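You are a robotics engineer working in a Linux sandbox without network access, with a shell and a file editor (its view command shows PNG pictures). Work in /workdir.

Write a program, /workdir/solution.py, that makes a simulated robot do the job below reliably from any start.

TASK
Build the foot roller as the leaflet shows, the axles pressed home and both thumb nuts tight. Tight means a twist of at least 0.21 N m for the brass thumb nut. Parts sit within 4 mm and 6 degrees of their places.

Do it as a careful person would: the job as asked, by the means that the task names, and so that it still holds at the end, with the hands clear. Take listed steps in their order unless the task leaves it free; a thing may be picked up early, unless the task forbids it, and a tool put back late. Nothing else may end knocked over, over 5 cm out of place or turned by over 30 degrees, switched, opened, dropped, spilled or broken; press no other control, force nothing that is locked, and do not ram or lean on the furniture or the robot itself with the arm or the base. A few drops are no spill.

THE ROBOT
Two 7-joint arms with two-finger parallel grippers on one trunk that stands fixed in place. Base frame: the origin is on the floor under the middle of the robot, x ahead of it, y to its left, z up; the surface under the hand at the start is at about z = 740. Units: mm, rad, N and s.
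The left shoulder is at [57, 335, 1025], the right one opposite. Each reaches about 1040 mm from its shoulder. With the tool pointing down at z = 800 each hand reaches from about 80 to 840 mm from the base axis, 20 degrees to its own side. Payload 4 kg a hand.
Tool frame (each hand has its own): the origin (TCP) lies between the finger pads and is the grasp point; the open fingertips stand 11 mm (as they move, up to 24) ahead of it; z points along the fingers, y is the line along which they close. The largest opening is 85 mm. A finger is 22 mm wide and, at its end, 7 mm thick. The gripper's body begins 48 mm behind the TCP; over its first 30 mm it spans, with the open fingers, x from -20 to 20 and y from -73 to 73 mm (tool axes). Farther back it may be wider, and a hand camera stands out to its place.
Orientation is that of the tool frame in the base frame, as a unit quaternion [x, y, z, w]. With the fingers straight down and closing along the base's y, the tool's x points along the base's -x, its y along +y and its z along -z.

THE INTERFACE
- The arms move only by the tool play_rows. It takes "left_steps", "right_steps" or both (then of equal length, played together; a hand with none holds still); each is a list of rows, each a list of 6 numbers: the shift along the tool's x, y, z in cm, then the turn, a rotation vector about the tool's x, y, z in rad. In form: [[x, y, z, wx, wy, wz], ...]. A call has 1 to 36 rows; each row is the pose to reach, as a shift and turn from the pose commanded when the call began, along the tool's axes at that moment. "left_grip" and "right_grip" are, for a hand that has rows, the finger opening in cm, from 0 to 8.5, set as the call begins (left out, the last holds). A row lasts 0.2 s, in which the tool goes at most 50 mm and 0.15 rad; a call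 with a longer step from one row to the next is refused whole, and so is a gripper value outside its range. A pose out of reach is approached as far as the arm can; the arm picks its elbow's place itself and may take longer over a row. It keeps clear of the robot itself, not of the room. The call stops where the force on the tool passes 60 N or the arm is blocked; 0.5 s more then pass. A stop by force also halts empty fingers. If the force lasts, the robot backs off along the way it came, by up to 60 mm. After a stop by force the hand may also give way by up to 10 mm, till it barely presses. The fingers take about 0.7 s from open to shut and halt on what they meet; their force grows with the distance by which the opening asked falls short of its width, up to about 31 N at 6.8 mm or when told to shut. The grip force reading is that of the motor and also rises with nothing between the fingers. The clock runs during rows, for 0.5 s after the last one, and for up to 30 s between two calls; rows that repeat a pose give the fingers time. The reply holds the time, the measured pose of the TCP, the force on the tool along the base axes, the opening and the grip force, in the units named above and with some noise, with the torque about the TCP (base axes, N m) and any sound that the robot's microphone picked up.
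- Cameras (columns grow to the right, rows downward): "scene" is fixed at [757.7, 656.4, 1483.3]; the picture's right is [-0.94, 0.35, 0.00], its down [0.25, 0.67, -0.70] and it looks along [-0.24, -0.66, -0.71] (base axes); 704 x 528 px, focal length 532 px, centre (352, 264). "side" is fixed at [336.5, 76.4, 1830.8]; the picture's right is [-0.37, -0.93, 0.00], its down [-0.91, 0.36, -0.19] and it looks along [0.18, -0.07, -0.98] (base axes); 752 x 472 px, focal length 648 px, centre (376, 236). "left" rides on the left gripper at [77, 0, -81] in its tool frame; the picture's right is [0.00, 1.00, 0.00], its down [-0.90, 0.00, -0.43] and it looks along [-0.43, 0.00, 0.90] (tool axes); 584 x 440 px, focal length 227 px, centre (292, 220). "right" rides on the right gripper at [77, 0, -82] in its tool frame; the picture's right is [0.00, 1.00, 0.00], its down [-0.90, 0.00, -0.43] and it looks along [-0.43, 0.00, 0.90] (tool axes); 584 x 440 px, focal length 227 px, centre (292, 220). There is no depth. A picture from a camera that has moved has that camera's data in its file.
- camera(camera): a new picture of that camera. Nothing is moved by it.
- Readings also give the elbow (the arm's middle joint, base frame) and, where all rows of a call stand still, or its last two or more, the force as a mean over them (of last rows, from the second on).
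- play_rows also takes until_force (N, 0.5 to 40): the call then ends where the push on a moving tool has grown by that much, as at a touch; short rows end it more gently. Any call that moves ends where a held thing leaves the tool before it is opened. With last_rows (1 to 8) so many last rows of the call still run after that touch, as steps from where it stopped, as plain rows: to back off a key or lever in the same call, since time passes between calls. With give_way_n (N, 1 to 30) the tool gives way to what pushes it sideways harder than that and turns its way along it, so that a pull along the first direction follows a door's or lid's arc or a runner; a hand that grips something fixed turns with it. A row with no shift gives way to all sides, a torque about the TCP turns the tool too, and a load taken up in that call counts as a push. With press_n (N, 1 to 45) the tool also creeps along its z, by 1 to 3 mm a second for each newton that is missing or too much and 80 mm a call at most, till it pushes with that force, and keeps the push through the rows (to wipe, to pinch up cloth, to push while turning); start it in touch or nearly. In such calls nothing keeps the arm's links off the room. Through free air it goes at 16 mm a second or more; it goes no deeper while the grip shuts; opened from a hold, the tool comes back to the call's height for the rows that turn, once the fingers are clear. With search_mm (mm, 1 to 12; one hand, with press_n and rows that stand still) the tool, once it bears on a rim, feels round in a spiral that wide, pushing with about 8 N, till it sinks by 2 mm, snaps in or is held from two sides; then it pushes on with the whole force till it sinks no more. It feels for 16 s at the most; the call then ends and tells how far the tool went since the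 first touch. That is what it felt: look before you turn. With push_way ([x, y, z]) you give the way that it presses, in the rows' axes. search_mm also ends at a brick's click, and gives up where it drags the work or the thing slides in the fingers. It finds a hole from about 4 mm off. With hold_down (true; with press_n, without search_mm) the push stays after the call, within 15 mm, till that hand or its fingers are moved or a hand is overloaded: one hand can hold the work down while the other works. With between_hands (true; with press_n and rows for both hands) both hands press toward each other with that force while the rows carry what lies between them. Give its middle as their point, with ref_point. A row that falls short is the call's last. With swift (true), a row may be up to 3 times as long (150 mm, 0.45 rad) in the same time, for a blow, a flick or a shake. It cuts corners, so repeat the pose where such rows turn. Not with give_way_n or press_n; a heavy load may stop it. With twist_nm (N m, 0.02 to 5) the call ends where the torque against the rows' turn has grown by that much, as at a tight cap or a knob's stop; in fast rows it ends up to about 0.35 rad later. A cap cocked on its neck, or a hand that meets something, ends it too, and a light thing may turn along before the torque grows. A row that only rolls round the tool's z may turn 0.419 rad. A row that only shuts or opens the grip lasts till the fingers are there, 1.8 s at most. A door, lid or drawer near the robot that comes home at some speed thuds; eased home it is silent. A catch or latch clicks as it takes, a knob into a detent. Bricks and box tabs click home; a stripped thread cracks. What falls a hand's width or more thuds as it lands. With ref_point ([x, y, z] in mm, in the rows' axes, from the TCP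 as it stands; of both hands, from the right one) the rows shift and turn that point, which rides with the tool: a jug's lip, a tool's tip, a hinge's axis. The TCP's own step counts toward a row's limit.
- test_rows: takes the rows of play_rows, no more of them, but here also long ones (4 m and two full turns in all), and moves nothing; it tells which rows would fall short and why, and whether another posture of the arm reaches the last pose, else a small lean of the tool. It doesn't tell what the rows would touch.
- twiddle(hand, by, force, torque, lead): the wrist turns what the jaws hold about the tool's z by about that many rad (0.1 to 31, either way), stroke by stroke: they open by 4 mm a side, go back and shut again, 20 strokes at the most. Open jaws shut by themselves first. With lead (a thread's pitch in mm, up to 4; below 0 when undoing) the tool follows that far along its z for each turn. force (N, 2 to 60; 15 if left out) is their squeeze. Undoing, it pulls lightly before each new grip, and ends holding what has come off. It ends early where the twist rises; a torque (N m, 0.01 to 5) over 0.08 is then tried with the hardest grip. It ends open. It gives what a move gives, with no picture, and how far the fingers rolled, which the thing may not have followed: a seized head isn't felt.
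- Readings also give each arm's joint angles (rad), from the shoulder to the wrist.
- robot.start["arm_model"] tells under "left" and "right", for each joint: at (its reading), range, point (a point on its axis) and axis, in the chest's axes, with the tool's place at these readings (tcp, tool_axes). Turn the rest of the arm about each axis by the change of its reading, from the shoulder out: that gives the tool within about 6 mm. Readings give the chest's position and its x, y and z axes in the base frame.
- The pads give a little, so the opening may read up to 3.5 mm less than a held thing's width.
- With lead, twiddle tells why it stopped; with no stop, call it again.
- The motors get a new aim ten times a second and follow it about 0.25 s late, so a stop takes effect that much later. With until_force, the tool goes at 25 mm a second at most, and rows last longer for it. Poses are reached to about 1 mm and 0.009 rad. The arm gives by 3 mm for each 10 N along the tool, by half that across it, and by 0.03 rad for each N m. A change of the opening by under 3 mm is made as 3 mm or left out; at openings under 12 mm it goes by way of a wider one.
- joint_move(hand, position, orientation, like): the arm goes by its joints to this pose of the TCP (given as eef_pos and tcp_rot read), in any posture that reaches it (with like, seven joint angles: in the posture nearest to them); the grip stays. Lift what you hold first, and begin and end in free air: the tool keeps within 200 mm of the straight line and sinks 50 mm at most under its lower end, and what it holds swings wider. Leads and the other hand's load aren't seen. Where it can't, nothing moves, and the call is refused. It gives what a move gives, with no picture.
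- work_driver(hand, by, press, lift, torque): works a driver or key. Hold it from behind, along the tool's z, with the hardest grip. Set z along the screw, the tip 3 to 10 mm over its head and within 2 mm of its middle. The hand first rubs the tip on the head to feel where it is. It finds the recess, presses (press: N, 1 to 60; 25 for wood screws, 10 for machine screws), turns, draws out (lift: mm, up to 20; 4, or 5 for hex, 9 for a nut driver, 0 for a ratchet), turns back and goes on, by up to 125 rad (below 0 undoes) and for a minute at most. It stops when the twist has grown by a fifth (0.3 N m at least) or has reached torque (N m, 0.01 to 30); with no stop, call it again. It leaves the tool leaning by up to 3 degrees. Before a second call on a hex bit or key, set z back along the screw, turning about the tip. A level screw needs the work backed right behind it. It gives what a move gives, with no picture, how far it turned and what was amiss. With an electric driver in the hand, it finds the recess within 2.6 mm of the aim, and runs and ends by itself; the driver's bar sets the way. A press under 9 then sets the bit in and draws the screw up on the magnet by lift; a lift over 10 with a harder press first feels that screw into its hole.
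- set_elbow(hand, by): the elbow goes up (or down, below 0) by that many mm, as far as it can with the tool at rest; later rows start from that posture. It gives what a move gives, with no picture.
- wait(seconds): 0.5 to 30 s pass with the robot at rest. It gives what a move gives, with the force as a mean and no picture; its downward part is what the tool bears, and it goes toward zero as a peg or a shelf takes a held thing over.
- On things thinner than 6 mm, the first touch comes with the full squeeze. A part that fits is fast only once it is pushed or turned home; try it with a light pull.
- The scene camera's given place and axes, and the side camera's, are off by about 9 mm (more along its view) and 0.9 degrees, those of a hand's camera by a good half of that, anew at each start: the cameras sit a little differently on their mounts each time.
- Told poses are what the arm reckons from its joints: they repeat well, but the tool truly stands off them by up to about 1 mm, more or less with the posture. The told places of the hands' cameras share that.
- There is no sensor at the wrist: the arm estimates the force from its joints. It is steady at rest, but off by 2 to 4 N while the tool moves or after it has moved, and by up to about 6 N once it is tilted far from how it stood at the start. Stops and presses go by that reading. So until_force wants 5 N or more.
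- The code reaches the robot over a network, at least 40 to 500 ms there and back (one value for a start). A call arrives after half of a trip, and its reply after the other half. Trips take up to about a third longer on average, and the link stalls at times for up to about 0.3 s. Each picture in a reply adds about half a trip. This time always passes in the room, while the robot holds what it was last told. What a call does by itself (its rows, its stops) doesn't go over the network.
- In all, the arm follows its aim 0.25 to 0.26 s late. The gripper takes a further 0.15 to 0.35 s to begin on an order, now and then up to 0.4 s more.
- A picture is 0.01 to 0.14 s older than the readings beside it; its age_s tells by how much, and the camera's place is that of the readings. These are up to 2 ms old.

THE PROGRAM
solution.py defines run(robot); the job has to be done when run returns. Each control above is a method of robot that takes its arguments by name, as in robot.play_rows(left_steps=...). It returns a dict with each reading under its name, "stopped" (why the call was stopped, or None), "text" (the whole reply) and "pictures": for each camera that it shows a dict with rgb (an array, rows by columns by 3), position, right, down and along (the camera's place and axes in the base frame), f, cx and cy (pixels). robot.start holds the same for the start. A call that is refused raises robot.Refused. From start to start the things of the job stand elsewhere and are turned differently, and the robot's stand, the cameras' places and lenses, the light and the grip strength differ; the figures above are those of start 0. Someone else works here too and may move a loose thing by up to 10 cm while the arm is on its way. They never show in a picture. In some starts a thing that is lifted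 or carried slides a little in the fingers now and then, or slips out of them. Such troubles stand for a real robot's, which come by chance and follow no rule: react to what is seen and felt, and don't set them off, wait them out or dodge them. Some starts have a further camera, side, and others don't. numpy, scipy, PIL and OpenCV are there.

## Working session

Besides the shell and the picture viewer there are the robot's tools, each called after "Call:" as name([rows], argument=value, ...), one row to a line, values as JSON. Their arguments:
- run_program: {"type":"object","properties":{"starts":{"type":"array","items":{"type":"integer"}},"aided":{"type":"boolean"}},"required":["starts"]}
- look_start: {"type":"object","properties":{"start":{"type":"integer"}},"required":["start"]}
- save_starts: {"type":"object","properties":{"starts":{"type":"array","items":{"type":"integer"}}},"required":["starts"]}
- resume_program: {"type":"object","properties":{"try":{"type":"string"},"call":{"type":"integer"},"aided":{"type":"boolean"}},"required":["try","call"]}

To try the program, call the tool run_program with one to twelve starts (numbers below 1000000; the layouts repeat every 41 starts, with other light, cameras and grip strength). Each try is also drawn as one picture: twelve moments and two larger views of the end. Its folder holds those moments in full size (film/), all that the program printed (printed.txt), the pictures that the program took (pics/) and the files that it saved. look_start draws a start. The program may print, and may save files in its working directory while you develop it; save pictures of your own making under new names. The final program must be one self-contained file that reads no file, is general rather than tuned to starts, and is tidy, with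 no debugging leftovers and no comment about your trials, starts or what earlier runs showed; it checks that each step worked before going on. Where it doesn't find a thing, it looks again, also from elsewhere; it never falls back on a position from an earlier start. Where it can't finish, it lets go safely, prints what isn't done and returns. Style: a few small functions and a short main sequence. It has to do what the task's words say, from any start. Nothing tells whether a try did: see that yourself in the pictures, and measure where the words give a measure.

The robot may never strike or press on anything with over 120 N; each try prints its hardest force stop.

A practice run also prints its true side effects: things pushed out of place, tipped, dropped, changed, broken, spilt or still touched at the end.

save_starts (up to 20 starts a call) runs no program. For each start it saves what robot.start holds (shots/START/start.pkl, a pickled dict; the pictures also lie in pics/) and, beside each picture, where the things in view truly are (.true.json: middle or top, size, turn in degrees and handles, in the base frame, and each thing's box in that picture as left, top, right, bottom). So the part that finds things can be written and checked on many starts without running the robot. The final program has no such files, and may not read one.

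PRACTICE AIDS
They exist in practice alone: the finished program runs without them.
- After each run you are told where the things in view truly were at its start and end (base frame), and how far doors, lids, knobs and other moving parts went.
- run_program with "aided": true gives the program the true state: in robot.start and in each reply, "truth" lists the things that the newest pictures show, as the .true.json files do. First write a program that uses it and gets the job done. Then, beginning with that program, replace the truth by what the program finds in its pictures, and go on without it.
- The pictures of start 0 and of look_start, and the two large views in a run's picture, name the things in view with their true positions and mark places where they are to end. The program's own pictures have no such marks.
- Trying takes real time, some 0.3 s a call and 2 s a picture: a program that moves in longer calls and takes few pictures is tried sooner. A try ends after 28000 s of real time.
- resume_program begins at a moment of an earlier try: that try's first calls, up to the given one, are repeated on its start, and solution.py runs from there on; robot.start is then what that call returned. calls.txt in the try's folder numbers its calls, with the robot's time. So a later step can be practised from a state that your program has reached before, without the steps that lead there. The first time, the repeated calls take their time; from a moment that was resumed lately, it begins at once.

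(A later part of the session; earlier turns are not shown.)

```bash
cd /workdir && head -c 29000 src/h_job.py
```

```text
# ---------------------------------------------------------------- getting about and looking

class Scout:
    """The two hands as they move over the table and look at it."""

    def __init__(self, robot):
        readings = dict(robot.start)
        self.hands, self.world = [Hand(robot, side, readings) for side in SHOULDER], World()
        self.shifts = itertools.cycle((0.0, 0.5, 1.0))

    def go(self, hand, pose, **options):
        """Straight up, over everything on the table, and straight down to the pose."""
        way = self.world.way(hand, pose)
        hand.rise(way[0, 2])
        hand.move(way[1:], **options)
        if way[-1, 2] > pose[2] + 0.5:
            hand.move(pose, **options)
        hand.raise_elbow()

    def park(self, hand):
        if not hand.parked:
            self.go(hand, at_rest(hand.side), rest=0)
            hand.unwind()
            hand.parked = True

    def travel(self, hand, pose, **options):
        for other in self.hands:
            if other is not hand:
                self.park(other)
        self.go(hand, pose, **options)

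    def look_from(self, hand, pose, **options):
        """A picture by the empty hand from this pose, or from as much higher as it has to be."""
        self.travel(hand, at_height(pose, self.world.passing_height(hand.body(), pose, False)), grip=85, **options)
        return hand.look()

    def overlook(self, hand, shift):
        """Four pictures of the hand's side of the table."""
        side = np.sign(SHOULDER[hand.side][1])
        return [self.look_from(hand, outward(hand.side, radius - 100 * shift, side * (angle - 0.3 * shift), 1045, lean))
                for radius, angle, lean in ((330, 0.0, 0.12), (570, 0.0, 0.26), (600, -0.5, 0.26), (430, -0.66, 0.09))]

    def inspect(self, spot):
        """Three close pictures of a place."""
        hand = min(self.hands, key=lambda hand: flat(spot - SHOULDER[hand.side]))
        radius, angle = flat(spot - SHOULDER[hand.side]), bearing(hand.side, spot)
        inner, pictures = GRID[self.world.inside > 90], []
        for aside, back, lean in ((-130, 60, 0.15), (0, 140, 0.3), (130, 60, 0.15)):
            wish = outward(hand.side, np.clip(radius - back, 310, 700 - back), angle + aside / radius, 0, 0)[:3]
            point = inner[np.linalg.norm(inner - wish, axis=1).argmin()]
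            pose = np.r_[at_height(point, max(950, spot[2] + 130)), bearing(hand.side, point), lean]
            pictures.append(self.look_from(hand, pose))
        return pictures

    def calibrate(self, hand, overview):
        """Finds how the camera truly sits on the hand, from turning it over the nearest board."""
        boards = [thing for thing in self.world.things if thing.kind in ("frame", "bar")]
        if not boards:
            raise Trouble("no board is in sight")
        board = min(boards, key=lambda board: flat(board.at - SHOULDER[hand.side]) + 80 * (board.kind == "frame"))
        radius, angle = np.clip(flat(board.at - SHOULDER[hand.side]), 340, 620), bearing(hand.side, board.at)
        pictures = [self.look_from(hand, outward(hand.side, radius - back, angle, 945, lean) + [0, 0, 0, turn, 0], rest=2)
                    for turn, lean, back in ((-2.3, 0, 0), (0, 0, 0), (0, 0.4, 80), (2.3, 0, 0))]
        blockers = [piece for piece in self.world.pieces({"frame", "holder"}) if piece.is_round]
        for reaches in ((16, 10, 6, 3, 2, 2), (30, 22, 16, 10, 6, 3, 2, 2), (8, 8, 6, 4, 3, 2, 2)):
            hand.mount[:], trial = 0, replace(board)
            fit(trial, overview + pictures, blockers, reaches, hand.mount)
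            matched, seen = fit(trial, pictures, blockers, [2])
            if matched > max(150, 0.8 * seen):
                return pictures
        hand.mount[:] = 0
        raise Trouble(f"the {hand.side} camera's pictures do not agree")

    def survey(self):
        """Looks the whole table over, each time from other places, and calibrates the cameras the first time."""
        world, shift = self.world, next(self.shifts)
        views = {hand: self.overlook(hand, shift) for hand in sorted(self.hands, key=lambda hand: hand.parked)}
        pictures = sum(views.values(), [])
        world.things = [thing for thing in world.things if not (thing.kind in BORED or thing.is_fallen)]
        world.read_large_things(pictures)
        raw = [hand for hand in reversed(views) if not hand.mount.any()]
        for hand in raw:
            pictures += self.calibrate(hand, views[hand])
        if raw:
            self.world = world = World()
            world.read_large_things(pictures)
        world.read_small_things(pictures)
        for bar in world.loose("bar"):
            if not refit(bar, nearest(pictures, bar, 3), world.others(bar)):
                world.forget(bar)
        for kind in filter(world.missing, STEPS):
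            self.search(kind, pictures)

    def search(self, kind, pictures):
        """Looks for a missing part on its seat, then wherever its colour shows, then where it left a hand."""
        world = self.world
        lost = [hand.left for hand in self.hands if hand.left and hand.left.kind == kind]
        hints = lost + world.suspects(kind, pictures) if lost else []
        for seat in world.open_seats(kind):
            place = world.seat(kind, seat)
            if kind != "axle" and any(flat(part.at - place.at) < 40 for part in hints):
                if cover(place, pictures + self.inspect(place.at), world.pieces()) > 0.55:
                    world.fill(kind, seat, fast=kind != "nut")
        for rough in world.suspects(kind, pictures):
            if world.missing(kind):
                close = self.inspect(rough.at)
                world.read_small_things(close, rough.at)
                if world.missing(kind) and (part := fit_stray(rough, close, world.pieces())):
                    world.things.append(part)
                    world.strays.append(part.at)
        for rough in lost:
            if world.missing(kind) and kind != "bar":
                part = world.find_upright(rough, self.inspect(at_height(rough.at, BAR_FOOT)), nearest(pictures, rough, 4))
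                if part and all(piece.distance(part.at) > 5 for piece in world.pieces() if piece.is_round and piece.kind != "socket"):
                    world.things.append(part)

    def sight(self, picture, part):
        """The loose part, exactly where this picture shows it."""
        world, found = self.world, True
        if part.is_fallen:
            known = world.others(part)
            seen = fit_shape(part, evidence(part, [picture], known))[1]
            part.at, part.yaw, found = seen.at, seen.yaw, cover(seen, [picture], known) > 0.1
        elif part.kind in BORED:
            found = fit_bore(part, [picture], around(9))
        elif part.kind == "bar":
            found = refit(part, [picture], world.others(part))
        elif part not in world.things:
            holder, rods = world.one("holder"), [piece for piece in world.pieces() if piece.is_round]
            spine = np.linspace(holder.place(-65), holder.place(65), 14)
            if not refit(holder, [picture], rods) and picture.sample(picture.bare, spine).mean() > 0.4:
                raise Trouble("the holder is not where it was")
        if not found:
            world.forget(part)
            world.read_small_things([picture], part.at)
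            raise Moved(f"the {part.kind} is not where it was")
        return min(world.loose(part.kind), key=lambda other: flat(other.at - part.at))

    def sight_frame(self, pictures, held=()):
        if not self.world.read_frame(pictures, held, by_colour=True):
            raise Trouble("the frame is not where it was")

    def sight_seated(self, picture, kind, seat):
        """Checks that the roller or nut just let go shows on its seat."""
        self.world.read_frame([picture], [self.world.seat(kind, seat)])
        part = self.world.seat(kind, seat)
        if not (fit_bore(part, [picture], around(3), 0.4) if kind == "nut"
                else cover(part, [picture], self.world.pieces()) > -0.3):
            raise Trouble(f"the {kind} does not show on its seat")

    def sight_load(self, hand, picture, carried=False):
        """Measures where the part sits in the fingers: sideways, or once it is carried how far it has slid down.
        Tells how far aside of its expected place it is."""
        part, expected = hand.held, hand.held
        if part.kind == "axle":
            return 0.0
        if part.kind == "bar" and carried:
            matched, seen = fit(part, [picture], reaches=[2])
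            return flat(part.at - expected.at) if matched > 0.55 * seen else np.inf
        shifts = np.arange(-18, 1, 0.4)[:, None] * UP if carried else around(6)
        if not (fit_bore(part, [picture], shifts) if part.kind in BORED else refit(part, [picture], [])):
            return np.inf
        hand.load = replace(hand.load, middle=hand.axes.T @ (part.middle - hand.point), yaw=part.yaw - hand.pose[3])
        return flat(part.at - expected.at)


# ---------------------------------------------------------------- taking, leaving and fastening parts

class Fitter(Scout):
    """The two hands as they handle the parts."""

    trying = None                 # the stance in use
    unsure = True                 # whether the table has to be surveyed

    def use(self, stance):
        """The hand for this stance."""
        self.trying = stance
        return next(hand for hand in self.hands if hand.side == stance.side)

    def pick(self, part, stance):
        """Comes down in two steps, looking again after each, and grips the part.
        Tells whether it is held as planned."""
        hand, hold, heading = self.use(stance), stance.hold, stance.heading
        self.travel(hand, at_height(stance.pose, max(TRAVEL + 27, part.top + 35)), grip=hold.opening)
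        picture = hand.look()
        self.world.read_small_things([picture], part.at)
        planned, room = replace(part), self.world.stance(hand.side, part, hold, headings=[heading])
        part = self.sight(picture, part)
        if not (room and flat(part.at - planned.at) < 5 or self.world.stance(hand.side, part, hold, headings=[heading])):
            raise Moved(f"there is no room beside the {part.kind}")
        if part.top + 60 < hand.point[2]:
            hand.move(at_height(hold.pose(part, heading), part.top + 35))
            part = self.sight(hand.look(), part)
        else:
            hand.move(at_height(hold.pose(part, heading), hand.point[2]))
        goal = hold.pose(part, heading)
        if hand.feel(goal) and hand.point[2] > goal[2] + 3:
            raise Trouble(f"the fingers met something beside the {part.kind}")
        gripped = min(part.size[:2]) - 6 < hand.grip(0) < hold.width + 3
        self.world.forget(part)
        if not gripped:
            hand.left = part
            hand.grip(hold.opening)
            raise Trouble(f"the fingers did not shut on the {part.kind}")
        hand.load = replace(hold, middle=hand.axes.T @ (part.middle - hand.point) * [1, 0, 1])
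        self.unsure |= bool(hold.yaw or part.pitch)
        return not part.is_fallen and self.sight_load(hand, hand.look()) < 4

    def put_down(self, place, stance):
        hand = self.use(stance)
        hand.load = stance.hold
        self.travel(hand, hand.load.pose(place, stance.heading, CARRY), rest=0)
        if not hand.feel(hand.load.pose(place, stance.heading, TABLE + stance.fall + 12)):
            hand.feel(hand.load.pose(place, stance.heading, TABLE - 12), step=1.2, force=6)
        self.world.things.append(replace(place, at=at_height(hand.held.at, TABLE)))
        hand.let_go()
        if place.kind == "axle" and not place.is_lying:  # easily upset
            hand.grip(36)
            hand.move(at_height(hand.pose, place.top + 30), step=8, rest=0)
        if place.kind == "bar" and place.is_lying:  # on its edge: a finger tips it over
            hand.move(at_height(hand.pose, hand.point[2] + 28), rest=4, grip=85)
            hand.feel(hand.pose + np.r_[55 * hand.axes[:, 1], 0, 0])

    def set_aside(self, hand, suits=lambda place: True):
        """Leaves the load on a free spot, if possible one that suits."""
        spot = self.world.spot(hand.side, hand.load, hand.held, suits) or self.world.spot(hand.side, hand.load, hand.held)
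        if not spot:
            raise Trouble(f"there is no free spot for the {hand.load.kind}")
        self.put_down(*spot)

    def shove(self, parts):
        """Pushes one of the parts, which no hand can take where they are, into the open."""
        for part in parts:
            for shift, side in itertools.product(self.world.shoves(part), SHOULDER):
                if stance := self.world.pushing(side, part, shift):
                    hand, self.unsure = self.use(stance), True
                    self.travel(hand, at_height(stance.pose, TRAVEL + 27), grip=0)
                    if not hand.feel(stance.pose):
                        hand.feel(stance.pose + np.r_[shift * (1 + 8 / flat(shift)), 0, 0], force=12)
                        hand.move(hand.pose - np.r_[shift * 5 / flat(shift), 0, 0])
                    self.world.forget(part)
                    return
        raise Trouble("no such part is within reach" if parts else "no such part is in sight")

    def lower_onto(self, hand, place, heading, rim, bottom, slack):
        """Lowers the load past the rim that it has to enter, feeling round for the way in where it rests.
        Tells whether it came within the slack of the bottom."""
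        touched = any(hand.feel(hand.load.pose(place, heading, z), step=2) for z in (rim + 5, rim - 4))
        for _ in range(3):
            if "snap" in hand.heard or (touched and hand.held.at[2] < rim - 35):
                break
            if touched or hand.held.at[2] > rim - 2.2:
                hand.press_down(8, search_mm=3 if place.kind == "nut" else 5)
            here = replace(place, at=hand.held.at)
            touched = hand.feel(hand.load.pose(here, heading, bottom), step=5 if here.at[2] > bottom + 15 else 2)
            if hand.held.at[2] < bottom + slack:
                return True
        return False

    def mount(self, seat, stance):
        """Brings the load to its seat on the frame, leaves it there and looks whether it sits."""
        hand, world, kind, heading = self.use(stance), self.world, stance.hold.kind, stance.heading
        rim = POST_TOP if abs(seat) == 2 or kind == "bar" else AXLE_FOOT + SIZE["axle"][2]
        rim = world.one("frame").top if kind == "axle" else rim
        self.travel(hand, hand.load.pose(world.seat(kind, seat), heading, rim + 20))
        picture = hand.look()
        if kind != "bar":
            self.sight_frame([picture], [hand.held])
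        if self.sight_load(hand, picture, carried=True) > 1.2 and kind not in ROLLERS:
            raise Trouble(f"the {kind} has shifted in the fingers")
        place, hand.heard = world.seat(kind, seat), ""
        hand.move(hand.load.pose(place, heading, rim + 18), rest=0)
        bottom = place.at[2] + {"axle": -3, "bar": -3, "nut": -2}.get(kind, max(stance.fall, 2))
        entered = self.lower_onto(hand, place, heading, rim, bottom, 5.5 if kind in ("bar", "nut") else 11)
        self.unsure |= flat(hand.held.at - place.at) > 3  # the frame may have been dragged along
        if kind == "axle" and "snap" not in hand.heard:
            hand.feel(at_height(hand.pose, hand.point[2] - 14), step=1, force=40)
        snapped = kind == "axle" and "snap" in hand.heard
        if kind in ROLLERS and not entered and abs(hand.held.at[2] - place.top) < 6:
            world.fill(kind, seat)
            raise Trouble(f"the {kind} rests on one that was not counted")
        if not (entered or snapped) or (kind == "nut" and self.sight_load(hand, hand.look()) > 2):
            raise Trouble(f"the {kind} does not go onto its seat")
        hand.let_go()
        if kind in BORED:
            hand.rise(TRAVEL + 50)
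            self.sight_seated(hand.look(), kind, seat)
        world.fill(kind, seat, fast=snapped or kind not in ("axle", "nut"))

    def approach(self, stance, seat, opening):
        """Brings a hand over this seat and looks where the frame is. Returns the hand and its corrected pose."""
        if not stance:
            raise Trouble("no hand gets at the frame")
        hand, frame = self.use(stance), self.world.one("frame")
        expected = frame.place(seat * PITCH)
        self.sight_frame([self.look_from(hand, at_height(stance.pose, TRAVEL + 40))])
        pose = stance.pose + np.r_[frame.place(seat * PITCH) - expected, 0, 0]
        hand.move(at_height(pose, TRAVEL + 30), rest=4, grip=opening)
        return hand, pose

    def press_on(self, stance, seat, top, force):
        """Presses with the shut fingertips on a part whose top is to be at this height.
        Tells how much higher they come to rest."""
        hand, pose = self.approach(stance, seat, 0)
        end = at_height(self.world.one("frame").place(seat * PITCH), top + 3.3 * abs(np.tan(pose[4])))
        pose[:3], hand.heard = end - tool_axes(*pose[3:]) @ [0, 0, fingertip(0)], ""
        hand.move(at_height(pose, pose[2] + 14))
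        hand.feel(at_height(pose, pose[2] - 15), step=1, force=force)
        return 0.0 if "snap" in hand.heard else hand.point[2] - pose[2]

    def press_home(self, seat):
        axle = self.world.seat("axle", seat)
        proud = self.press_on(self.world.best_stance(axle), seat, axle.top, 40)
        if proud < -8:
            self.world.empty("axle", seat)
        if not -8 <= proud < 1:
            raise Trouble("an axle does not go home")

    def lead_frame(self, seat, places):
        """Slides the frame through these places, by its bar or else by the post on this seat."""
        world, frame = self.world, self.world.one("frame")
        seat = 0 if world.count("bar") else seat
        handle = world.seat("pale", seat, BAR_FOOT - 55) if seat else world.seat("bar", 0)
        hand, pose = self.approach(world.best_stance(handle), seat, handle.size[1] + 14)
        if hand.feel(pose) or hand.grip(0) < 2:
            hand.let_go()
            raise Trouble("the fingers did not get hold of the frame")
        way = np.array([[*place.place(seat * PITCH), 0 if seat else place.yaw, 0] for place in [frame] + places])
        stuck = hand.feel(pose + way - way[0], force=15)
        frame.at, frame.yaw, self.unsure = places[-1].at, places[-1].yaw, True
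        hand.let_go()
        if stuck:
            raise Trouble("the frame does not slide")

    @contextmanager
    def steadied(self, stance):
        """Meanwhile the hand of this stance presses the frame onto the table. Its fingertips stand on the bar
        to both sides of a stud and grip nothing, lest they loosen a nut that is on it."""
        helper = self.use(stance)
        try:
            for pose in (sidestep(helper.side, stance.pose), at_height(stance.pose, TRAVEL + 27)):
                self.go(helper, pose, grip=stance.hold.opening)
            if helper.feel(stance.pose):
                raise Trouble("the fingers met something over the bar")
            helper.grip(SIZE["nut"][0] + 8)
            helper.press_down(25, hold_down=True)
            if helper.read("contact_force")[2] < 10 or helper.point[2] < stance.pose[2] - 14:
                raise Trouble("the fingers do not hold the frame down")
            yield
        finally:
            self.go(helper, sidestep(helper.side, helper.pose), rest=0)
            self.park(helper)

    def reach_nut(self, seat):
        """Sets open fingers round the nut. Returns their hand and the stance in which the other can hold the frame."""
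        hand, pose = self.approach(self.world.pair(seat)[0], seat, SIZE["nut"][0] + 12)
        holding = self.world.pair(seat, [hand.side])[1]
        if not holding or hand.feel(pose):
            raise Trouble("the hands have no room at the nut")
        return hand, holding

    def turn_nut(self, hand, seat, by, **options):
        """Turns the nut between the open fingers, which first follow it down. Tells why it stopped, if so."""
        sunk = THREAD * np.clip(self.world.slack["nut", seat], 0, RUN_DOWN) / (2 * np.pi)
        if sunk:
            hand.feel(at_height(hand.pose, NUT_FOOT - sunk + GRIP_HEIGHT["nut"] + fingertip(SIZE["nut"][0])))
        reply = hand.call("twiddle", hand=hand.side, by=by, lead=THREAD * np.sign(by), **options)
        self.world.slack["nut", seat] += reply.get("fingers rolled") or 0.0
        if hand.opening > SIZE["nut"][0] + 4:
            return reply["stopped"] or ""
        if by < 0 and hand.opening > SIZE["nut"][0] - 4:
            hand.load = hold_of(self.world.seat("nut", seat), 0.0)
        if hand.load or 3 < hand.opening < SIZE["nut"][0] - 4:
            self.world.empty("nut", seat)
            raise Trouble("a nut is off its stud")
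        hand.let_go()
        raise Trouble("the fingers have lost the nut")

    def run_down(self, hand, seat):
        """Turns the nut till the twist rises. The arm may miss that under a light grip, which soon slips,
        so strokes beyond the end of the thread get the hardest grip. Tells why it stopped, if so."""
        for _ in range(8):
            beyond = self.world.slack["nut", seat] > 1.15 * RUN_DOWN
            stopped = self.turn_nut(hand, seat, 31, torque=TORQUE, force=60 if beyond else 15)
            if stopped or (beyond and self.world.slack["nut", seat] > 1.6 * RUN_DOWN):
                return stopped
        raise Trouble("the fingers do not turn the nut")

    def tighten(self, seat):
        """Starts a nut on its thread, tightens it while the other hand holds the frame, and feels whether it is down
        on the bar. A nut that is not, having jammed or missed the thread, is taken off again."""
        hand, holding = self.reach_nut(seat)
        hand.heard = ""
        if not self.world.slack["nut", seat]:
            self.turn_nut(hand, seat, RUN_DOWN / 4)
        with self.steadied(holding):
            stopped = self.run_down(hand, seat)
        slip = re.search(r"([\d.]+) N m", stopped)
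        if "crack" in hand.heard or (stopped and "torque asked" not in stopped and not (slip and float(slip[1]) >= LEAST_TORQUE)):
            raise Trouble(f"a nut does not get tight: {stopped}")
        if self.press_on(self.world.pair(seat, [hand.side])[0], seat, POST_TOP, 10) > 2.5:
            hand, holding = self.reach_nut(seat)
            with self.steadied(holding):
                any(self.turn_nut(hand, seat, -31, torque=2 * TORQUE) for _ in range(4))
            raise Trouble("a nut does not run down its thread")
        print(f"The nut on seat {seat} is down on the bar and tight: {stopped or 'the hardest grip slips on it'}.")


# ---------------------------------------------------------------- choosing what to do next

class Job(Fitter):
    """The steps of the job. Each does one thing toward its end and tells whether that is reached."""

    detours = 0                   # how many parts were set down since one was brought to its seat

    def choose(self, parts, onward):
        """The part that is easiest to bring on, with the stance to take it. None if none can be taken."""
        def later_cost(side, part, hold):
            if part.is_fallen:
                return 8 - min(hold.along, 30) / 12 if hold.stood_up() else 14  # best stood up by its upper half
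            if (side, hold.lean) in onward and not hold.along:
                return onward[side, hold.lean][1].cost - 9 * (self.detours // 3)
            return 8 if part.kind == "axle" else 4

        urgent = list(filter(self.world.touches_frame, parts))
        options = [(later_cost(hand.side, part, hold) + 0.3 * hand.parked - 30 * (part in urgent), hand.side, part, hold)
                   for part in parts for hold in holds(part) for hand in self.hands]
        least, best = np.inf, None
        for cost, side, part, hold in sorted(options, key=lambda option: option[0] + option[3].cost):
            stance = self.world.stance(side, part, hold) if cost + hold.cost < least else None
            if stance and cost + stance.cost < least:
                least, best = cost + stance.cost, (part, stance)
        return best

    def clear_away(self, parts, suits):
        """Moves the first of the parts that can be brought to a spot that suits. Tells whether there was one."""
        for part, stance in filter(None, (self.choose([part], {}) for part in parts)):
            if self.world.spot(stance.side, stance.hold, part, suits):
                self.pick(part, stance)
                self.set_aside(self.use(stance), suits)
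                return True
        return False

    def make_room(self, places=()):
        """Moves the loose parts that would be hemmed in by the built frame, or are in its way to these places."""
        frame = places[-1] if places else self.world.one("frame")

        def free(part):
            built = Thing("frame", frame.at, frame.yaw, (260, 52, 146) if part.kind == "nut" else (224, 36, 146))
            later = World(self.world.pieces({"leaflet", "holder"}) + [built], self.world.inside)
            return (all(place.distance(part.points()).min() > 25 for place in places) and
                    (later.can_take(part) if part.kind != "bar" or part.is_fallen else later.best_stance(part, [0.0])))

        return not self.clear_away([thing for thing in self.world.things if thing.kind in STEPS and not free(thing)], free)

    def move_frame(self, seat, places):
        if self.make_room(places):
            self.lead_frame(seat, places)

    def unhem(self, kind):
        """Makes room round a part of this kind: moves the frame or a loose neighbour, or else pushes the part."""
        def freed(world):
            return [part for part in world.loose(kind) if world.bare().can_take(part)]

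        move = self.world.frame_move(freed)
        if move and move[1]:
            return self.move_frame(*move)
        for part in freed(self.world):
            def gap(thing):
                return thing.distance(part.points()).min()

            near = [thing for thing in self.world.things if thing.kind in STEPS and thing is not part and gap(thing) < 70]
            if self.clear_away(sorted(near, key=gap), lambda place: gap(place) > 90):
                return
        self.shove(self.world.loose(kind))

    def bring_on(self, kind):
        """Takes a part to its seat, or else to a spot from which it is easier to bring on."""
        onward = self.world.seatings(kind)
        choice = self.choose(self.world.loose(kind), onward)
        if not choice:
            return self.unhem(kind)
        part, stance = choice
        hand, seating = self.use(stance), None if stance.hold.along else onward.get((stance.side, stance.hold.lean))
        if seating and kind == "bar":
            across = np.r_[70 * unit(seating[1].heading + np.pi / 2), 0, 0]
            over = at_height(seating[1].pose, TRAVEL + 27)
            self.sight_frame([self.look_from(hand, pose) for pose in (over + across, over, over - across)
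                              if reaches(hand.side, pose)])

        def suits(place):
            return any(self.world.stance(side, place, way) for way in holds(place) for side in SHOULDER
                       if way.cost < 1.2 and (way.stood_up() if place.is_lying
                                              else not way.along and (side, way.lean) in onward))

        if self.pick(part, stance) and seating:
            self.detours = 0
            self.mount(*seating)
        else:
            self.detours += 1
            self.set_aside(hand, suits)

    def fit_parts(self, kind):
        """Fits the parts of one of the leaflet's steps and makes each fast, with the frame where the hands get at it."""
        world = self.world
        if not (world.open_seats(kind) or world.slack):
            return True
        moves = (world.frame_move(lambda then: then.workable(kind, hands)) for hands in (2, 1, 0))
        if not (move := next(filter(None, moves), None)):
            raise Trouble("the frame is out of reach")
        if move[1]:
            self.move_frame(*move)
        elif world.slack:
            job = next(iter(world.slack))
            (self.tighten if job[0] == "nut" else self.press_home)(job[1])
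            del world.slack[job]
        else:
            self.bring_on(kind)
        return not (world.open_seats(kind) or world.slack)

    def unload(self):
        for hand in self.hands:
            try:
                if hand.load:
                    self.set_aside(hand)
            finally:
                hand.lay_down()

    def persist(self, step, *arguments):
        """Repeats a step till its end is reached, or till it gets no further.
        After a trouble the hands are emptied and look again."""
        attempts = Counter()
        while attempts[(fitted := sum(map(self.world.count, STEPS)))] < 24:
            
```

```bash
cd /workdir && tail -n 35 src/h_job.py; cat src/g_world.py
```

```text
    def persist(self, step, *arguments):
        """Repeats a step till its end is reached, or till it gets no further.
        After a trouble the hands are emptied and look again."""
        attempts = Counter()
        while attempts[(fitted := sum(map(self.world.count, STEPS)))] < 24:
            attempts[fitted] += 1
            try:
                self.trying = None
                self.unload()
                if self.unsure:
                    self.survey()
                    self.unsure = False
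                if step(*arguments):
                    return
            except (Trouble, ValueError, self.hands[0].robot.Refused) as trouble:
                print(f"Trouble: {trouble}.")
                self.world.shunned += [self.trying.pose] if self.trying else []
                self.unsure |= not isinstance(trouble, Moved) or any(map(self.world.missing, STEPS))
                attempts[fitted] += self.unsure
        raise Trouble("too many attempts")

    def withdraw(self):
        """Lays down whatever is still held and takes the hands away."""
        for hand in self.hands:
            try:
                hand.lay_down()
                self.park(hand)
            except (Trouble, hand.robot.Refused) as trouble:
                print(f"Trouble: {trouble}.")

    def undone(self):
        return ([f"{kind} on seat {seat} is missing" for kind in STEPS for seat in self.world.open_seats(kind)]
                + [f"{kind} on seat {seat} is not fast" for kind, seat in self.world.slack])


# ---------------------------------------------------------------- what stands where, and room for a hand

@dataclass
class Stance:
    """How a hand stands to take or leave a part. The part is let go by `fall` above its place."""
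    cost: float
    side: str
    hold: Hold
    pose: np.ndarray
    fall: float

    @property
    def heading(self):
        return self.pose[3]


def lifts(points, pieces, margins):
    """How far these points must be raised to pass the pieces, for each margin to the side."""
    needed = np.zeros(len(margins))
    for piece in pieces:
        depths = piece.top + 3 - points[:, 2]
        distance = piece.distance(points[depths > 0])
        needed = np.maximum(needed, [depths[depths > 0][distance < margin].max(initial=0) for margin in margins])
    return needed


@dataclass
class World:
    """What is known to be on the table."""
    things: list = field(default_factory=list)
    inside: np.ndarray = None     # for each spot of GRID, how far it is inside the table's outline
    shunned: list = field(default_factory=list)  # poses in which something went wrong
    strays: list = field(default_factory=list)   # the places at which missing parts seemed to be
    slack: dict = field(default_factory=dict)    # kind and seat of parts that are not yet fast: their turn so far

    def one(self, kind):
        for thing in self.things:
            if thing.kind == kind:
                return thing
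        raise Trouble(f"the {kind} is not in sight")

    def pieces(self, kinds=SIZE):
        return [piece for thing in self.things if thing.kind in kinds for piece in thing.pieces()]

    def loose(self, kind):
        return [piece for piece in self.pieces({kind, "holder"}) if piece.kind == kind]

    def others(self, thing):
        return [piece for piece in self.pieces() if piece.kind != thing.kind or np.linalg.norm(piece.at - thing.at) > 8]

    def touches_frame(self, thing):
        return self.one("frame").distance(thing.points()).min() < 5

    def forget(self, gone):
        self.things = [thing for thing in self.things if thing is not gone]
        for holder in (thing for thing in self.things if thing.kind == "holder"):
            holder.parts = [part for part in holder.parts
                            if part.kind != gone.kind or np.linalg.norm(holder.place(*part.at) - gone.at) > 8]

    # ---- the frame's seats

    def count(self, kind, seat=None):
        """How many parts of this kind are on the frame, or on one of its seats."""
        return sum(part.kind == kind and seat in (None, round(part.at[0] / PITCH))
                   for thing in self.things if thing.kind == "frame" for part in thing.parts)

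    def open_seats(self, kind):
        seats, each = STEPS[kind]
        return [seat for seat in seats if self.count(kind, seat) < each]

    def missing(self, kind):
        seats, each = STEPS[kind]
        return len(seats) * each - self.count(kind) - len(self.loose(kind)) > 0

    def seat(self, kind, seat, z=None):
        """The next part of this kind, as it is to be left on that seat, or there at this height."""
        frame = self.one("frame")
        z = z or {"axle": AXLE_FOOT, "bar": BAR_FOOT, "nut": NUT_FOOT}.get(
            kind, frame.top + self.count(kind, seat) * SIZE[kind][2])
        return Thing(kind, at_height(frame.place(seat * PITCH), z), frame.yaw)

    def fill(self, kind, seat, fast=True):
        self.one("frame").parts.append(Thing(kind, [seat * PITCH, 0, self.seat(kind, seat).at[2] - TABLE]))
        if not fast:
            self.slack[kind, seat] = 0.0

    def empty(self, kind, seat):
        frame = self.one("frame")
        frame.parts = [part for part in frame.parts if (part.kind, round(part.at[0] / PITCH)) != (kind, seat)]
        del self.slack[kind, seat]

    # ---- reading pictures

    def read_frame(self, pictures, held=(), by_colour=False):
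        """Finds the frame's exact place near the known one, by the edges of its board or of the bar on it.
        Tells whether they show it there, or if that is to do, its colour."""
        frame = self.one("frame")
        board = self.seat("bar", 0) if self.count("bar") else replace(frame)
        blockers = [piece for piece in self.pieces() if piece.top > board.top + 1 and piece.kind != "leaflet"]
        if refit(board, pictures, blockers + list(held)):
            frame.at, frame.yaw = at_height(board.at, TABLE), board.yaw
            return True
        return by_colour and cover(board, pictures, blockers + list(held)) > -0.1

    def read_large_things(self, pictures):
        """The table, the leaflet, the boards and the holder. Known ones keep what rides on them."""
        if self.inside is None:
            self.inside, self.things = find_table(pictures), find_leaflet(pictures)
        self.things = [thing for thing in self.things if thing.kind != "bar"]
        known, blockers = {thing.kind: thing for thing in self.things}, self.pieces({"leaflet"})
        settled = "frame" in known and self.read_frame(nearest(pictures, known["frame"], 3))
        if self.count("bar"):
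            found = [] if settled else [Thing("frame", at_height(bar.at, TABLE), bar.yaw)
                                        for bar in find_boards(pictures, ["bar"], blockers, BAR_FOOT)]
        elif settled:
            found = find_boards(pictures, ["bar"], blockers + self.pieces({"frame"}))
        else:
            found = find_boards(pictures, ["frame", "bar"], blockers)
        if "holder" not in known or any(part.kind == "axle" for part in known["holder"].parts):
            votes = table_map(pictures, "grey", [6], blockers + found)
            found += [holder for _, holder in find_all(votes, Thing("holder", np.zeros(3)), 0.35, 1, self.inside > 20)]
        for thing in found:
            old = known.get(thing.kind)
            if old:
                old.at, old.yaw = thing.at, old.yaw + wrap(thing.yaw - old.yaw, np.pi)
                continue
            if thing.kind == "frame":
                thing.parts = [Thing("post", [seat * PITCH, 0, 0]) for seat in (-2, 2)]
            if thing.kind == "holder":
                thing.parts = [Thing(kind, [seat * SOCKET_PITCH, 0, up]) for seat in (-1, 0, 1)
                               for kind, up in (("socket", 0), ("axle", AXLE_FOOT - TABLE))]
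            self.things.append(thing)

    def read_small_things(self, pictures, near=None):
        """Forgets the rollers and nuts in whose place bare table shows, and adds upright ones that are new."""
        self.things = [thing for thing in self.things if thing.kind not in BORED or all(
            picture.sample(picture.bare, thing.middle + 6 * rays(8)).mean() < 0.8 for picture in pictures)]
        area = (self.inside > 0) & (True if near is None else np.linalg.norm((GRID - near)[..., :2], axis=-1) < 170)
        large, found = self.pieces({"leaflet", "frame", "bar", "holder"}), []
        for kind in BORED:
            votes = table_map(pictures, COLOUR[kind], [2, SIZE[kind][2] / 2, SIZE[kind][2] - 2], large)
            found += find_all(votes, Thing(kind, np.zeros(3)), 0.45, area=area)
        for _, thing in sorted(found, key=lambda pair: -pair[0]):
            if all(other.distance(thing.at) > 9 for other in self.things):
                if any(fit_bore(thing, [picture], around(9), 0.4) for picture in nearest(pictures, thing, 3)):
                    self.things.append(thing)
        for _, thing in found:
            if thing.kind in ROLLERS and thing in self.things:
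                if looks_fallen(thing, nearest(pictures, thing, 3), self.others(thing)):
                    self.forget(thing)

    def suspects(self, kind, pictures):
        """Rough places of parts of this kind that are not accounted for, the likeliest first.
        A place grows less likely each time that it is taken for such a part."""
        shape, found = Thing(kind, np.zeros(3), size=on_side(kind) if kind == "axle" else None), []
        for level in [TABLE] + [piece.top for piece in self.pieces({"frame"}) if not piece.is_round]:
            votes = table_map(pictures, COLOUR[kind], [level - TABLE + min(shape.size) / 2], lookalikes(kind, self.pieces()))
            area = self.inside > 14 if level == TABLE else self.one("frame").distance(GRID) < 0
            found += [(score, replace(spot, at=at_height(spot.at, level))) for score, spot in find_all(votes, shape, 0.15, 3, area)]
        found = [(sum(flat(spot.at - old) < 50 for old in self.strays) / 4 - score, spot) for score, spot in found]
        return [spot for _, spot in sorted(found, key=lambda pair: pair[0])]

    def find_upright(self, lost, close, pictures):
        """The part, if it stands near where it was lost: an axle by its bright end, the others on a board by their bore."""
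        if lost.kind in BORED:
            part = Thing(lost.kind, at_height(lost.at, TABLE + 17))
            return part if fit_bore(part, close, patch(100, 1.25).reshape(-1, 3), 0.4) else None
        rods, found = [piece for piece in self.pieces() if COLOUR.get(piece.kind) == "steel"], []
        for foot in (0, 6, 12, 18):
            votes = sum(table_map([picture], "steel", [foot + SIZE["axle"][2] - 2], rods) for picture in close + pictures)
            found += [(score, replace(axle, at=axle.at + foot * UP))
                      for score, axle in find_all(votes, Thing("axle", np.zeros(3)), 1.8, 1, lost.distance(GRID) < 150)]
        return max(found, key=lambda pair: pair[0], default=(0, None))[1]

    # ---- room for a hand

    def stance(self, side, part, hold, most_fall=0.0, headings=None, beside=None):
        """The best way for this hand to hold the part where it is, and to come and go straight up. The other
        hand is at rest, or at work at the point `beside`. Beyond the table's edges there may be walls."""
        away, best = bearing(side, part.at), None
        if headings is None:
            headings = (away + np.arange(-10, 11) * np.pi / 12 if part.is_round
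                        else away + wrap(part.yaw - hold.yaw - away, np.pi) + np.pi * np.arange(-1, 2))
        pieces = [piece for piece in self.others(part) if piece.distance(part.at) < 180 + 260 * abs(hold.lean)]
        idle_hand = at_rest(OTHER[side])[:3] + 23 * unit(0)
        for heading in sorted(headings, key=lambda heading: abs(heading - away)):
            pose = hold.pose(part, heading)
            above, axes = at_height(pose, max(pose[2] + 20, TRAVEL + 27)), tool_axes(*pose[3:])
            tcp, camera, wrist = pose[:3] + np.array([[0, 0, 0], [105, 0, -85], [0, 0, -WRIST_TO_TCP]]) @ axes.T
            cost = hold.cost + 0.06 * abs(heading - away) + max(0, 20 - self.inside[cell_of(camera)]) / 60
            cost += 2.5 * (span(side, at_height(pose, pose[2] + TRAVEL + 8 - part.at[2])) > LONGEST_SPAN)
            cost += 3 * sum(np.abs((pose - bad) * [1, 1, 1, 50, 150]).max() < 20 for bad in self.shunned)
            if ((best and cost > best.cost) or not all(reaches(side, each) for each in (pose, above, eased(above)))
                    or min(flat(point - idle_hand) for point in (tcp, camera, wrist)) < 155):
                continue
            points = tcp + gripper_points(hold.opening) @ axes.T
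            cost += 0 if beside is None else crowding(side, pose, beside)
            if cost == np.inf or (self.inside[cell_of(points[np.hypot(*points.T[:2]) > flat(tcp)])] < 4).any():
                continue
            falls = np.maximum(lifts(points, pieces, (14, 8, 4, 1.5)), TABLE + 0.5 - points[:, 2].min())
            for fall, squeeze in zip(falls, (0, 0.25, 1, 3)):
                total = cost + squeeze + fall / 150
                if fall <= most_fall and (not best or total < best.cost):
                    best = Stance(total, side, hold, pose, fall)
        return best

    def best_stance(self, part, leans=LEANS, sides=SHOULDER, **options):
        """The best stance of one of these hands, at one of these leans, that holds the part by its middle."""
        stances = [self.stance(side, part, hold_of(part, lean), **options) for side in sides for lean in leans]
        return min(filter(None, stances), key=lambda stance: stance.cost, default=None)

    def can_take(self, part):
        return any(self.stance(side, part, hold) for hold in holds(part) for side in SHOULDER)

    def seatings(self, kind):
        """The best open seat for this kind of part and the stance there, for each side and lean that has one."""
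        best, leans = {}, [0.0] if kind in ("bar", "nut") else LEANS
        cleared = replace(self, things=[thing for thing in self.things
                                        if thing.kind != kind or not self.touches_frame(thing)])
        for seat, side, lean in itertools.product(self.open_seats(kind), SHOULDER, leans):
            place = self.seat(kind, seat)
            place.at[2] -= 7.5 * (kind == "axle")
            stance = cleared.stance(side, place, hold_of(place, lean), 72 if kind in ROLLERS else 0)
            if stance and ((side, lean) not in best or stance.cost < best[side, lean][1].cost):
                best[side, lean] = seat, stance
        return best

    def pair(self, seat, sides=SHOULDER):
        """The stance of a hand that turns the nut on this seat, and of the other one, which holds the frame
        by its other stud. Each is None where there is no room for it."""
        nut, stud = self.seat("nut", seat), self.seat("nut", -seat, NUT_FOOT - 4)
        pairs = [(turning, self.best_stance(stud, sides=[OTHER[side]], beside=nut.at))
                 for side in sides if (turning := self.best_stance(nut, [0.0], [side]))]
        return min(pairs, key=lambda pair: sum(stance.cost if stance else 99 for stance in pair), default=(None, None))

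    def workable(self, kind, later):
        """Whether a hand gets at the frame for this step, both at once at a nut that is on its stud,
        and from the bar on so many at the nuts to come later."""
        nuts = [(seat, 2) for _, seat in self.slack] + [(seat, later) for seat in self.open_seats("nut")]
        return ((self.slack or self.seatings(kind))
                and (kind not in ("bar", "nut") or all(all(self.pair(seat)[:hands]) for seat, hands in nuts)))

    def bare(self):
        """The table without its loose parts."""
        return replace(self, things=[thing for thing in self.things if thing.kind not in STEPS])

    def with_frame(self, moved):
        """The table with the frame, and what lies on it, at this other place."""
        frame = self.one("frame")
        return replace(self, things=[
            replace(thing, at=moved.place(*turned(thing.at - frame.at, -frame.yaw)), yaw=thing.yaw + moved.yaw - frame.yaw)
            if frame.distance(thing.at) < 0 else thing for thing in self.things])

    def frame_move(self, wish):
        """The shortest way to lead the frame by a post, along its length or round its other post, after which
        the table meets the wish: the seat of that post and the frame's places on the way. None if there is none."""
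        if wish(self):
            return 0, []
        frame = self.one("frame")
        fixed = self.pieces({"leaflet", "holder"}) + [thing for thing in self.things
                                                      if thing.is_fallen and frame.distance(thing.at) > 0]

        def led(seat, turn, steps):
            yaw, arm = frame.yaw + turn * steps, seat * (PITCH + (0 if turn else 10 * steps))
            return replace(frame, at=frame.place(-seat * PITCH) + arm * unit(yaw), yaw=yaw)

        def room(board):
            points = board.points()
            return np.array([piece.distance(points).min() for piece in fixed] + [self.inside[cell_of(points)].min()])

        least = np.minimum(room(frame) - 2, 8)
        ways = list(itertools.product((-2, 2), (0.0, 0.09, -0.09)))
        for steps in range(1, 14):
            ways = [way for way in ways if all(room(led(*way, steps + 0.7)) > least)]
            for seat, turn in ways:
                if all(wish(self.with_frame(led(seat, turn, steps + more))) for more in (0, 0.7)):
                    return seat, [led(seat, turn, step + 0.7) for step in range(steps + 1)]

    def free_spots(self, part):
        """The part on free spots of the table, those near it and near the frame first."""
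        spots, pieces = GRID[::8, ::8][self.inside[::8, ::8] > 70] + TABLE * UP, self.pieces()
        for piece in pieces:
            spots = spots[piece.distance(spots) > 30 + part.size[1] / 2]
        frame = self.one("frame")
        for spot in sorted(spots, key=lambda spot: flat(spot - part.at) + flat(spot - frame.at)):
            for turn in [0.0] if part.is_round else np.array([0, 1, -1, 2]) * np.pi / 4:
                place = Thing(part.kind, spot, part.yaw + turn, part.size)
                line = np.linspace(place.place(-part.size[0] / 2), place.place(part.size[0] / 2), 12)
                if part.is_round or (min(self.inside[cell_of(end)] for end in line[[0, -1]]) > 25 and
                                     all(piece.distance(line).min() > 25 + part.size[1] / 2 for piece in pieces)):
                    yield place

    def spot(self, side, hold, part, suits=lambda place: True):
        """The first free spot that suits a part in this hold, upright if the hand can tip it so, and the stance there."""
        for way in filter(None, (hold.stood_up(), hold)):
            for place in self.free_spots(replace(part, size=way.size)):
                stance = self.stance(side, place, way, 14 if way.kind == "nut" and way.lean > 0.8 else 0)
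                if stance and suits(place):
                    return place, stance

    def shoves(self, part):
        """Level shifts that bring the part into the open and within reach, the best first."""
        body, others, found = part.points(), self.others(part), []

        def room(shift):
            return min(piece.distance(body + shift).min() for piece in others)

        def worth(shift):
            far = min(flat(part.at + shift - shoulder) for shoulder in SHOULDER.values())
            return min(room(shift), 70) + min(self.inside[cell_of(part.at + shift)], 90) - max(far, 620) - flat(shift) / 8

        least = min(room(0 * UP) - 3, 4)
        for way in turned(rays(16), part.yaw):
            for length in range(20, 181, 20):
                if room(length * way) < least or self.inside[cell_of(part.at + length * way)] < 45:
                    break
                found += [length * way] * (length > 20)
        return sorted(found, key=worth, reverse=True)

    def pushing(self, side, part, shift):
        """The stance of a shut hand behind the part from which it can push it by this shift."""
        back = next(part.at - shift * gap / flat(shift) for gap in itertools.count(20, 2)
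                    if part.distance(part.at - shift * gap / flat(shift)) > 18)
        spots = [Thing("post", at_height(back + shift * share, TABLE)) for share in np.linspace(0, 1, 7)]
        cleared = replace(self, things=[thing for thing in self.things if thing is not part])
        for lean, turn in itertools.product(LEANS, (0, 1, -1, 2, -2, 3, -3, 4, -4, 5, -5, 6, -6)):
            tip = Hold("post", SIZE["post"], lean, 0, 0.0, 0.0, 0.0, 0.0, 0.0)
            tip.middle = [0, 0, fingertip(0)] + (SIZE["post"][2] / 2 - 2 - 11 * abs(np.sin(lean))) * tool_axes(0, lean)[2]
            heading = [bearing(side, part.at) + turn * np.pi / 8]
            stance = self.stance(side, spots[0], tip, headings=heading)
            if stance and all(cleared.stance(side, spot, tip, headings=heading) for spot in spots[1:]):
                return stance

    def passing_height(self, body, pose, loaded):
        """The height of the pose, raised till the body is well clear of everything under it."""
        floor, gap = (CARRY, 17) if loaded else (TRAVEL, 9)
        points = pose[:3] + body @ tool_axes(*pose[3:]).T
        raised = max(0, floor - points[:, 2].min())
        pieces = [piece for piece in self.pieces() if piece.distance(pose[:3]) < 190 + 260 * abs(pose[4])]
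        return pose[2] + raised + lifts(points + (raised - gap) * UP, pieces, [22])[0]

    def way(self, hand, goal):
        """Poses from over the hand's to over the goal: straight, or by a place nearer to the shoulder if that
        stays lower or better within reach. A load is carried no higher than it has to be."""
        start, body, ways = hand.pose, hand.body(), []
        ends = np.array([start, eased(start), eased(goal), goal]) * [1, 1, not hand.load, 1, 1]
        middle = outward(hand.side, 480, bearing(hand.side, ends.mean(0)), ends[:, 2].mean(), 0)
        turns = [middle + [0, 0, 0, end[3] - bearing(hand.side, end), 0] for end in (start, goal)]
        for detour, line in ((0, ends), (25, np.insert(ends, 2, turns, axis=0))):
            poses = spaced(line, 18)
            needed = np.array([self.passing_height(body, pose, hand.load) for pose in poses])
            needed = np.max([needed, np.r_[start[2], needed[:-1]], np.r_[needed[1:], goal[2]]], axis=0)
            poses[:, 2] = np.minimum(np.maximum.accumulate(needed), np.maximum.accumulate(needed[::-1])[::-1])
            strained = sum(span(hand.side, pose) > LONGEST_SPAN + 6 for pose in poses)
            ways.append((needed.max() + detour + 100 * strained, poses))
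            if ways[0][0] < max(start[2], goal[2], TRAVEL + 27) + 25:
                break
        return min(ways, key=lambda way: way[0])[1]
```

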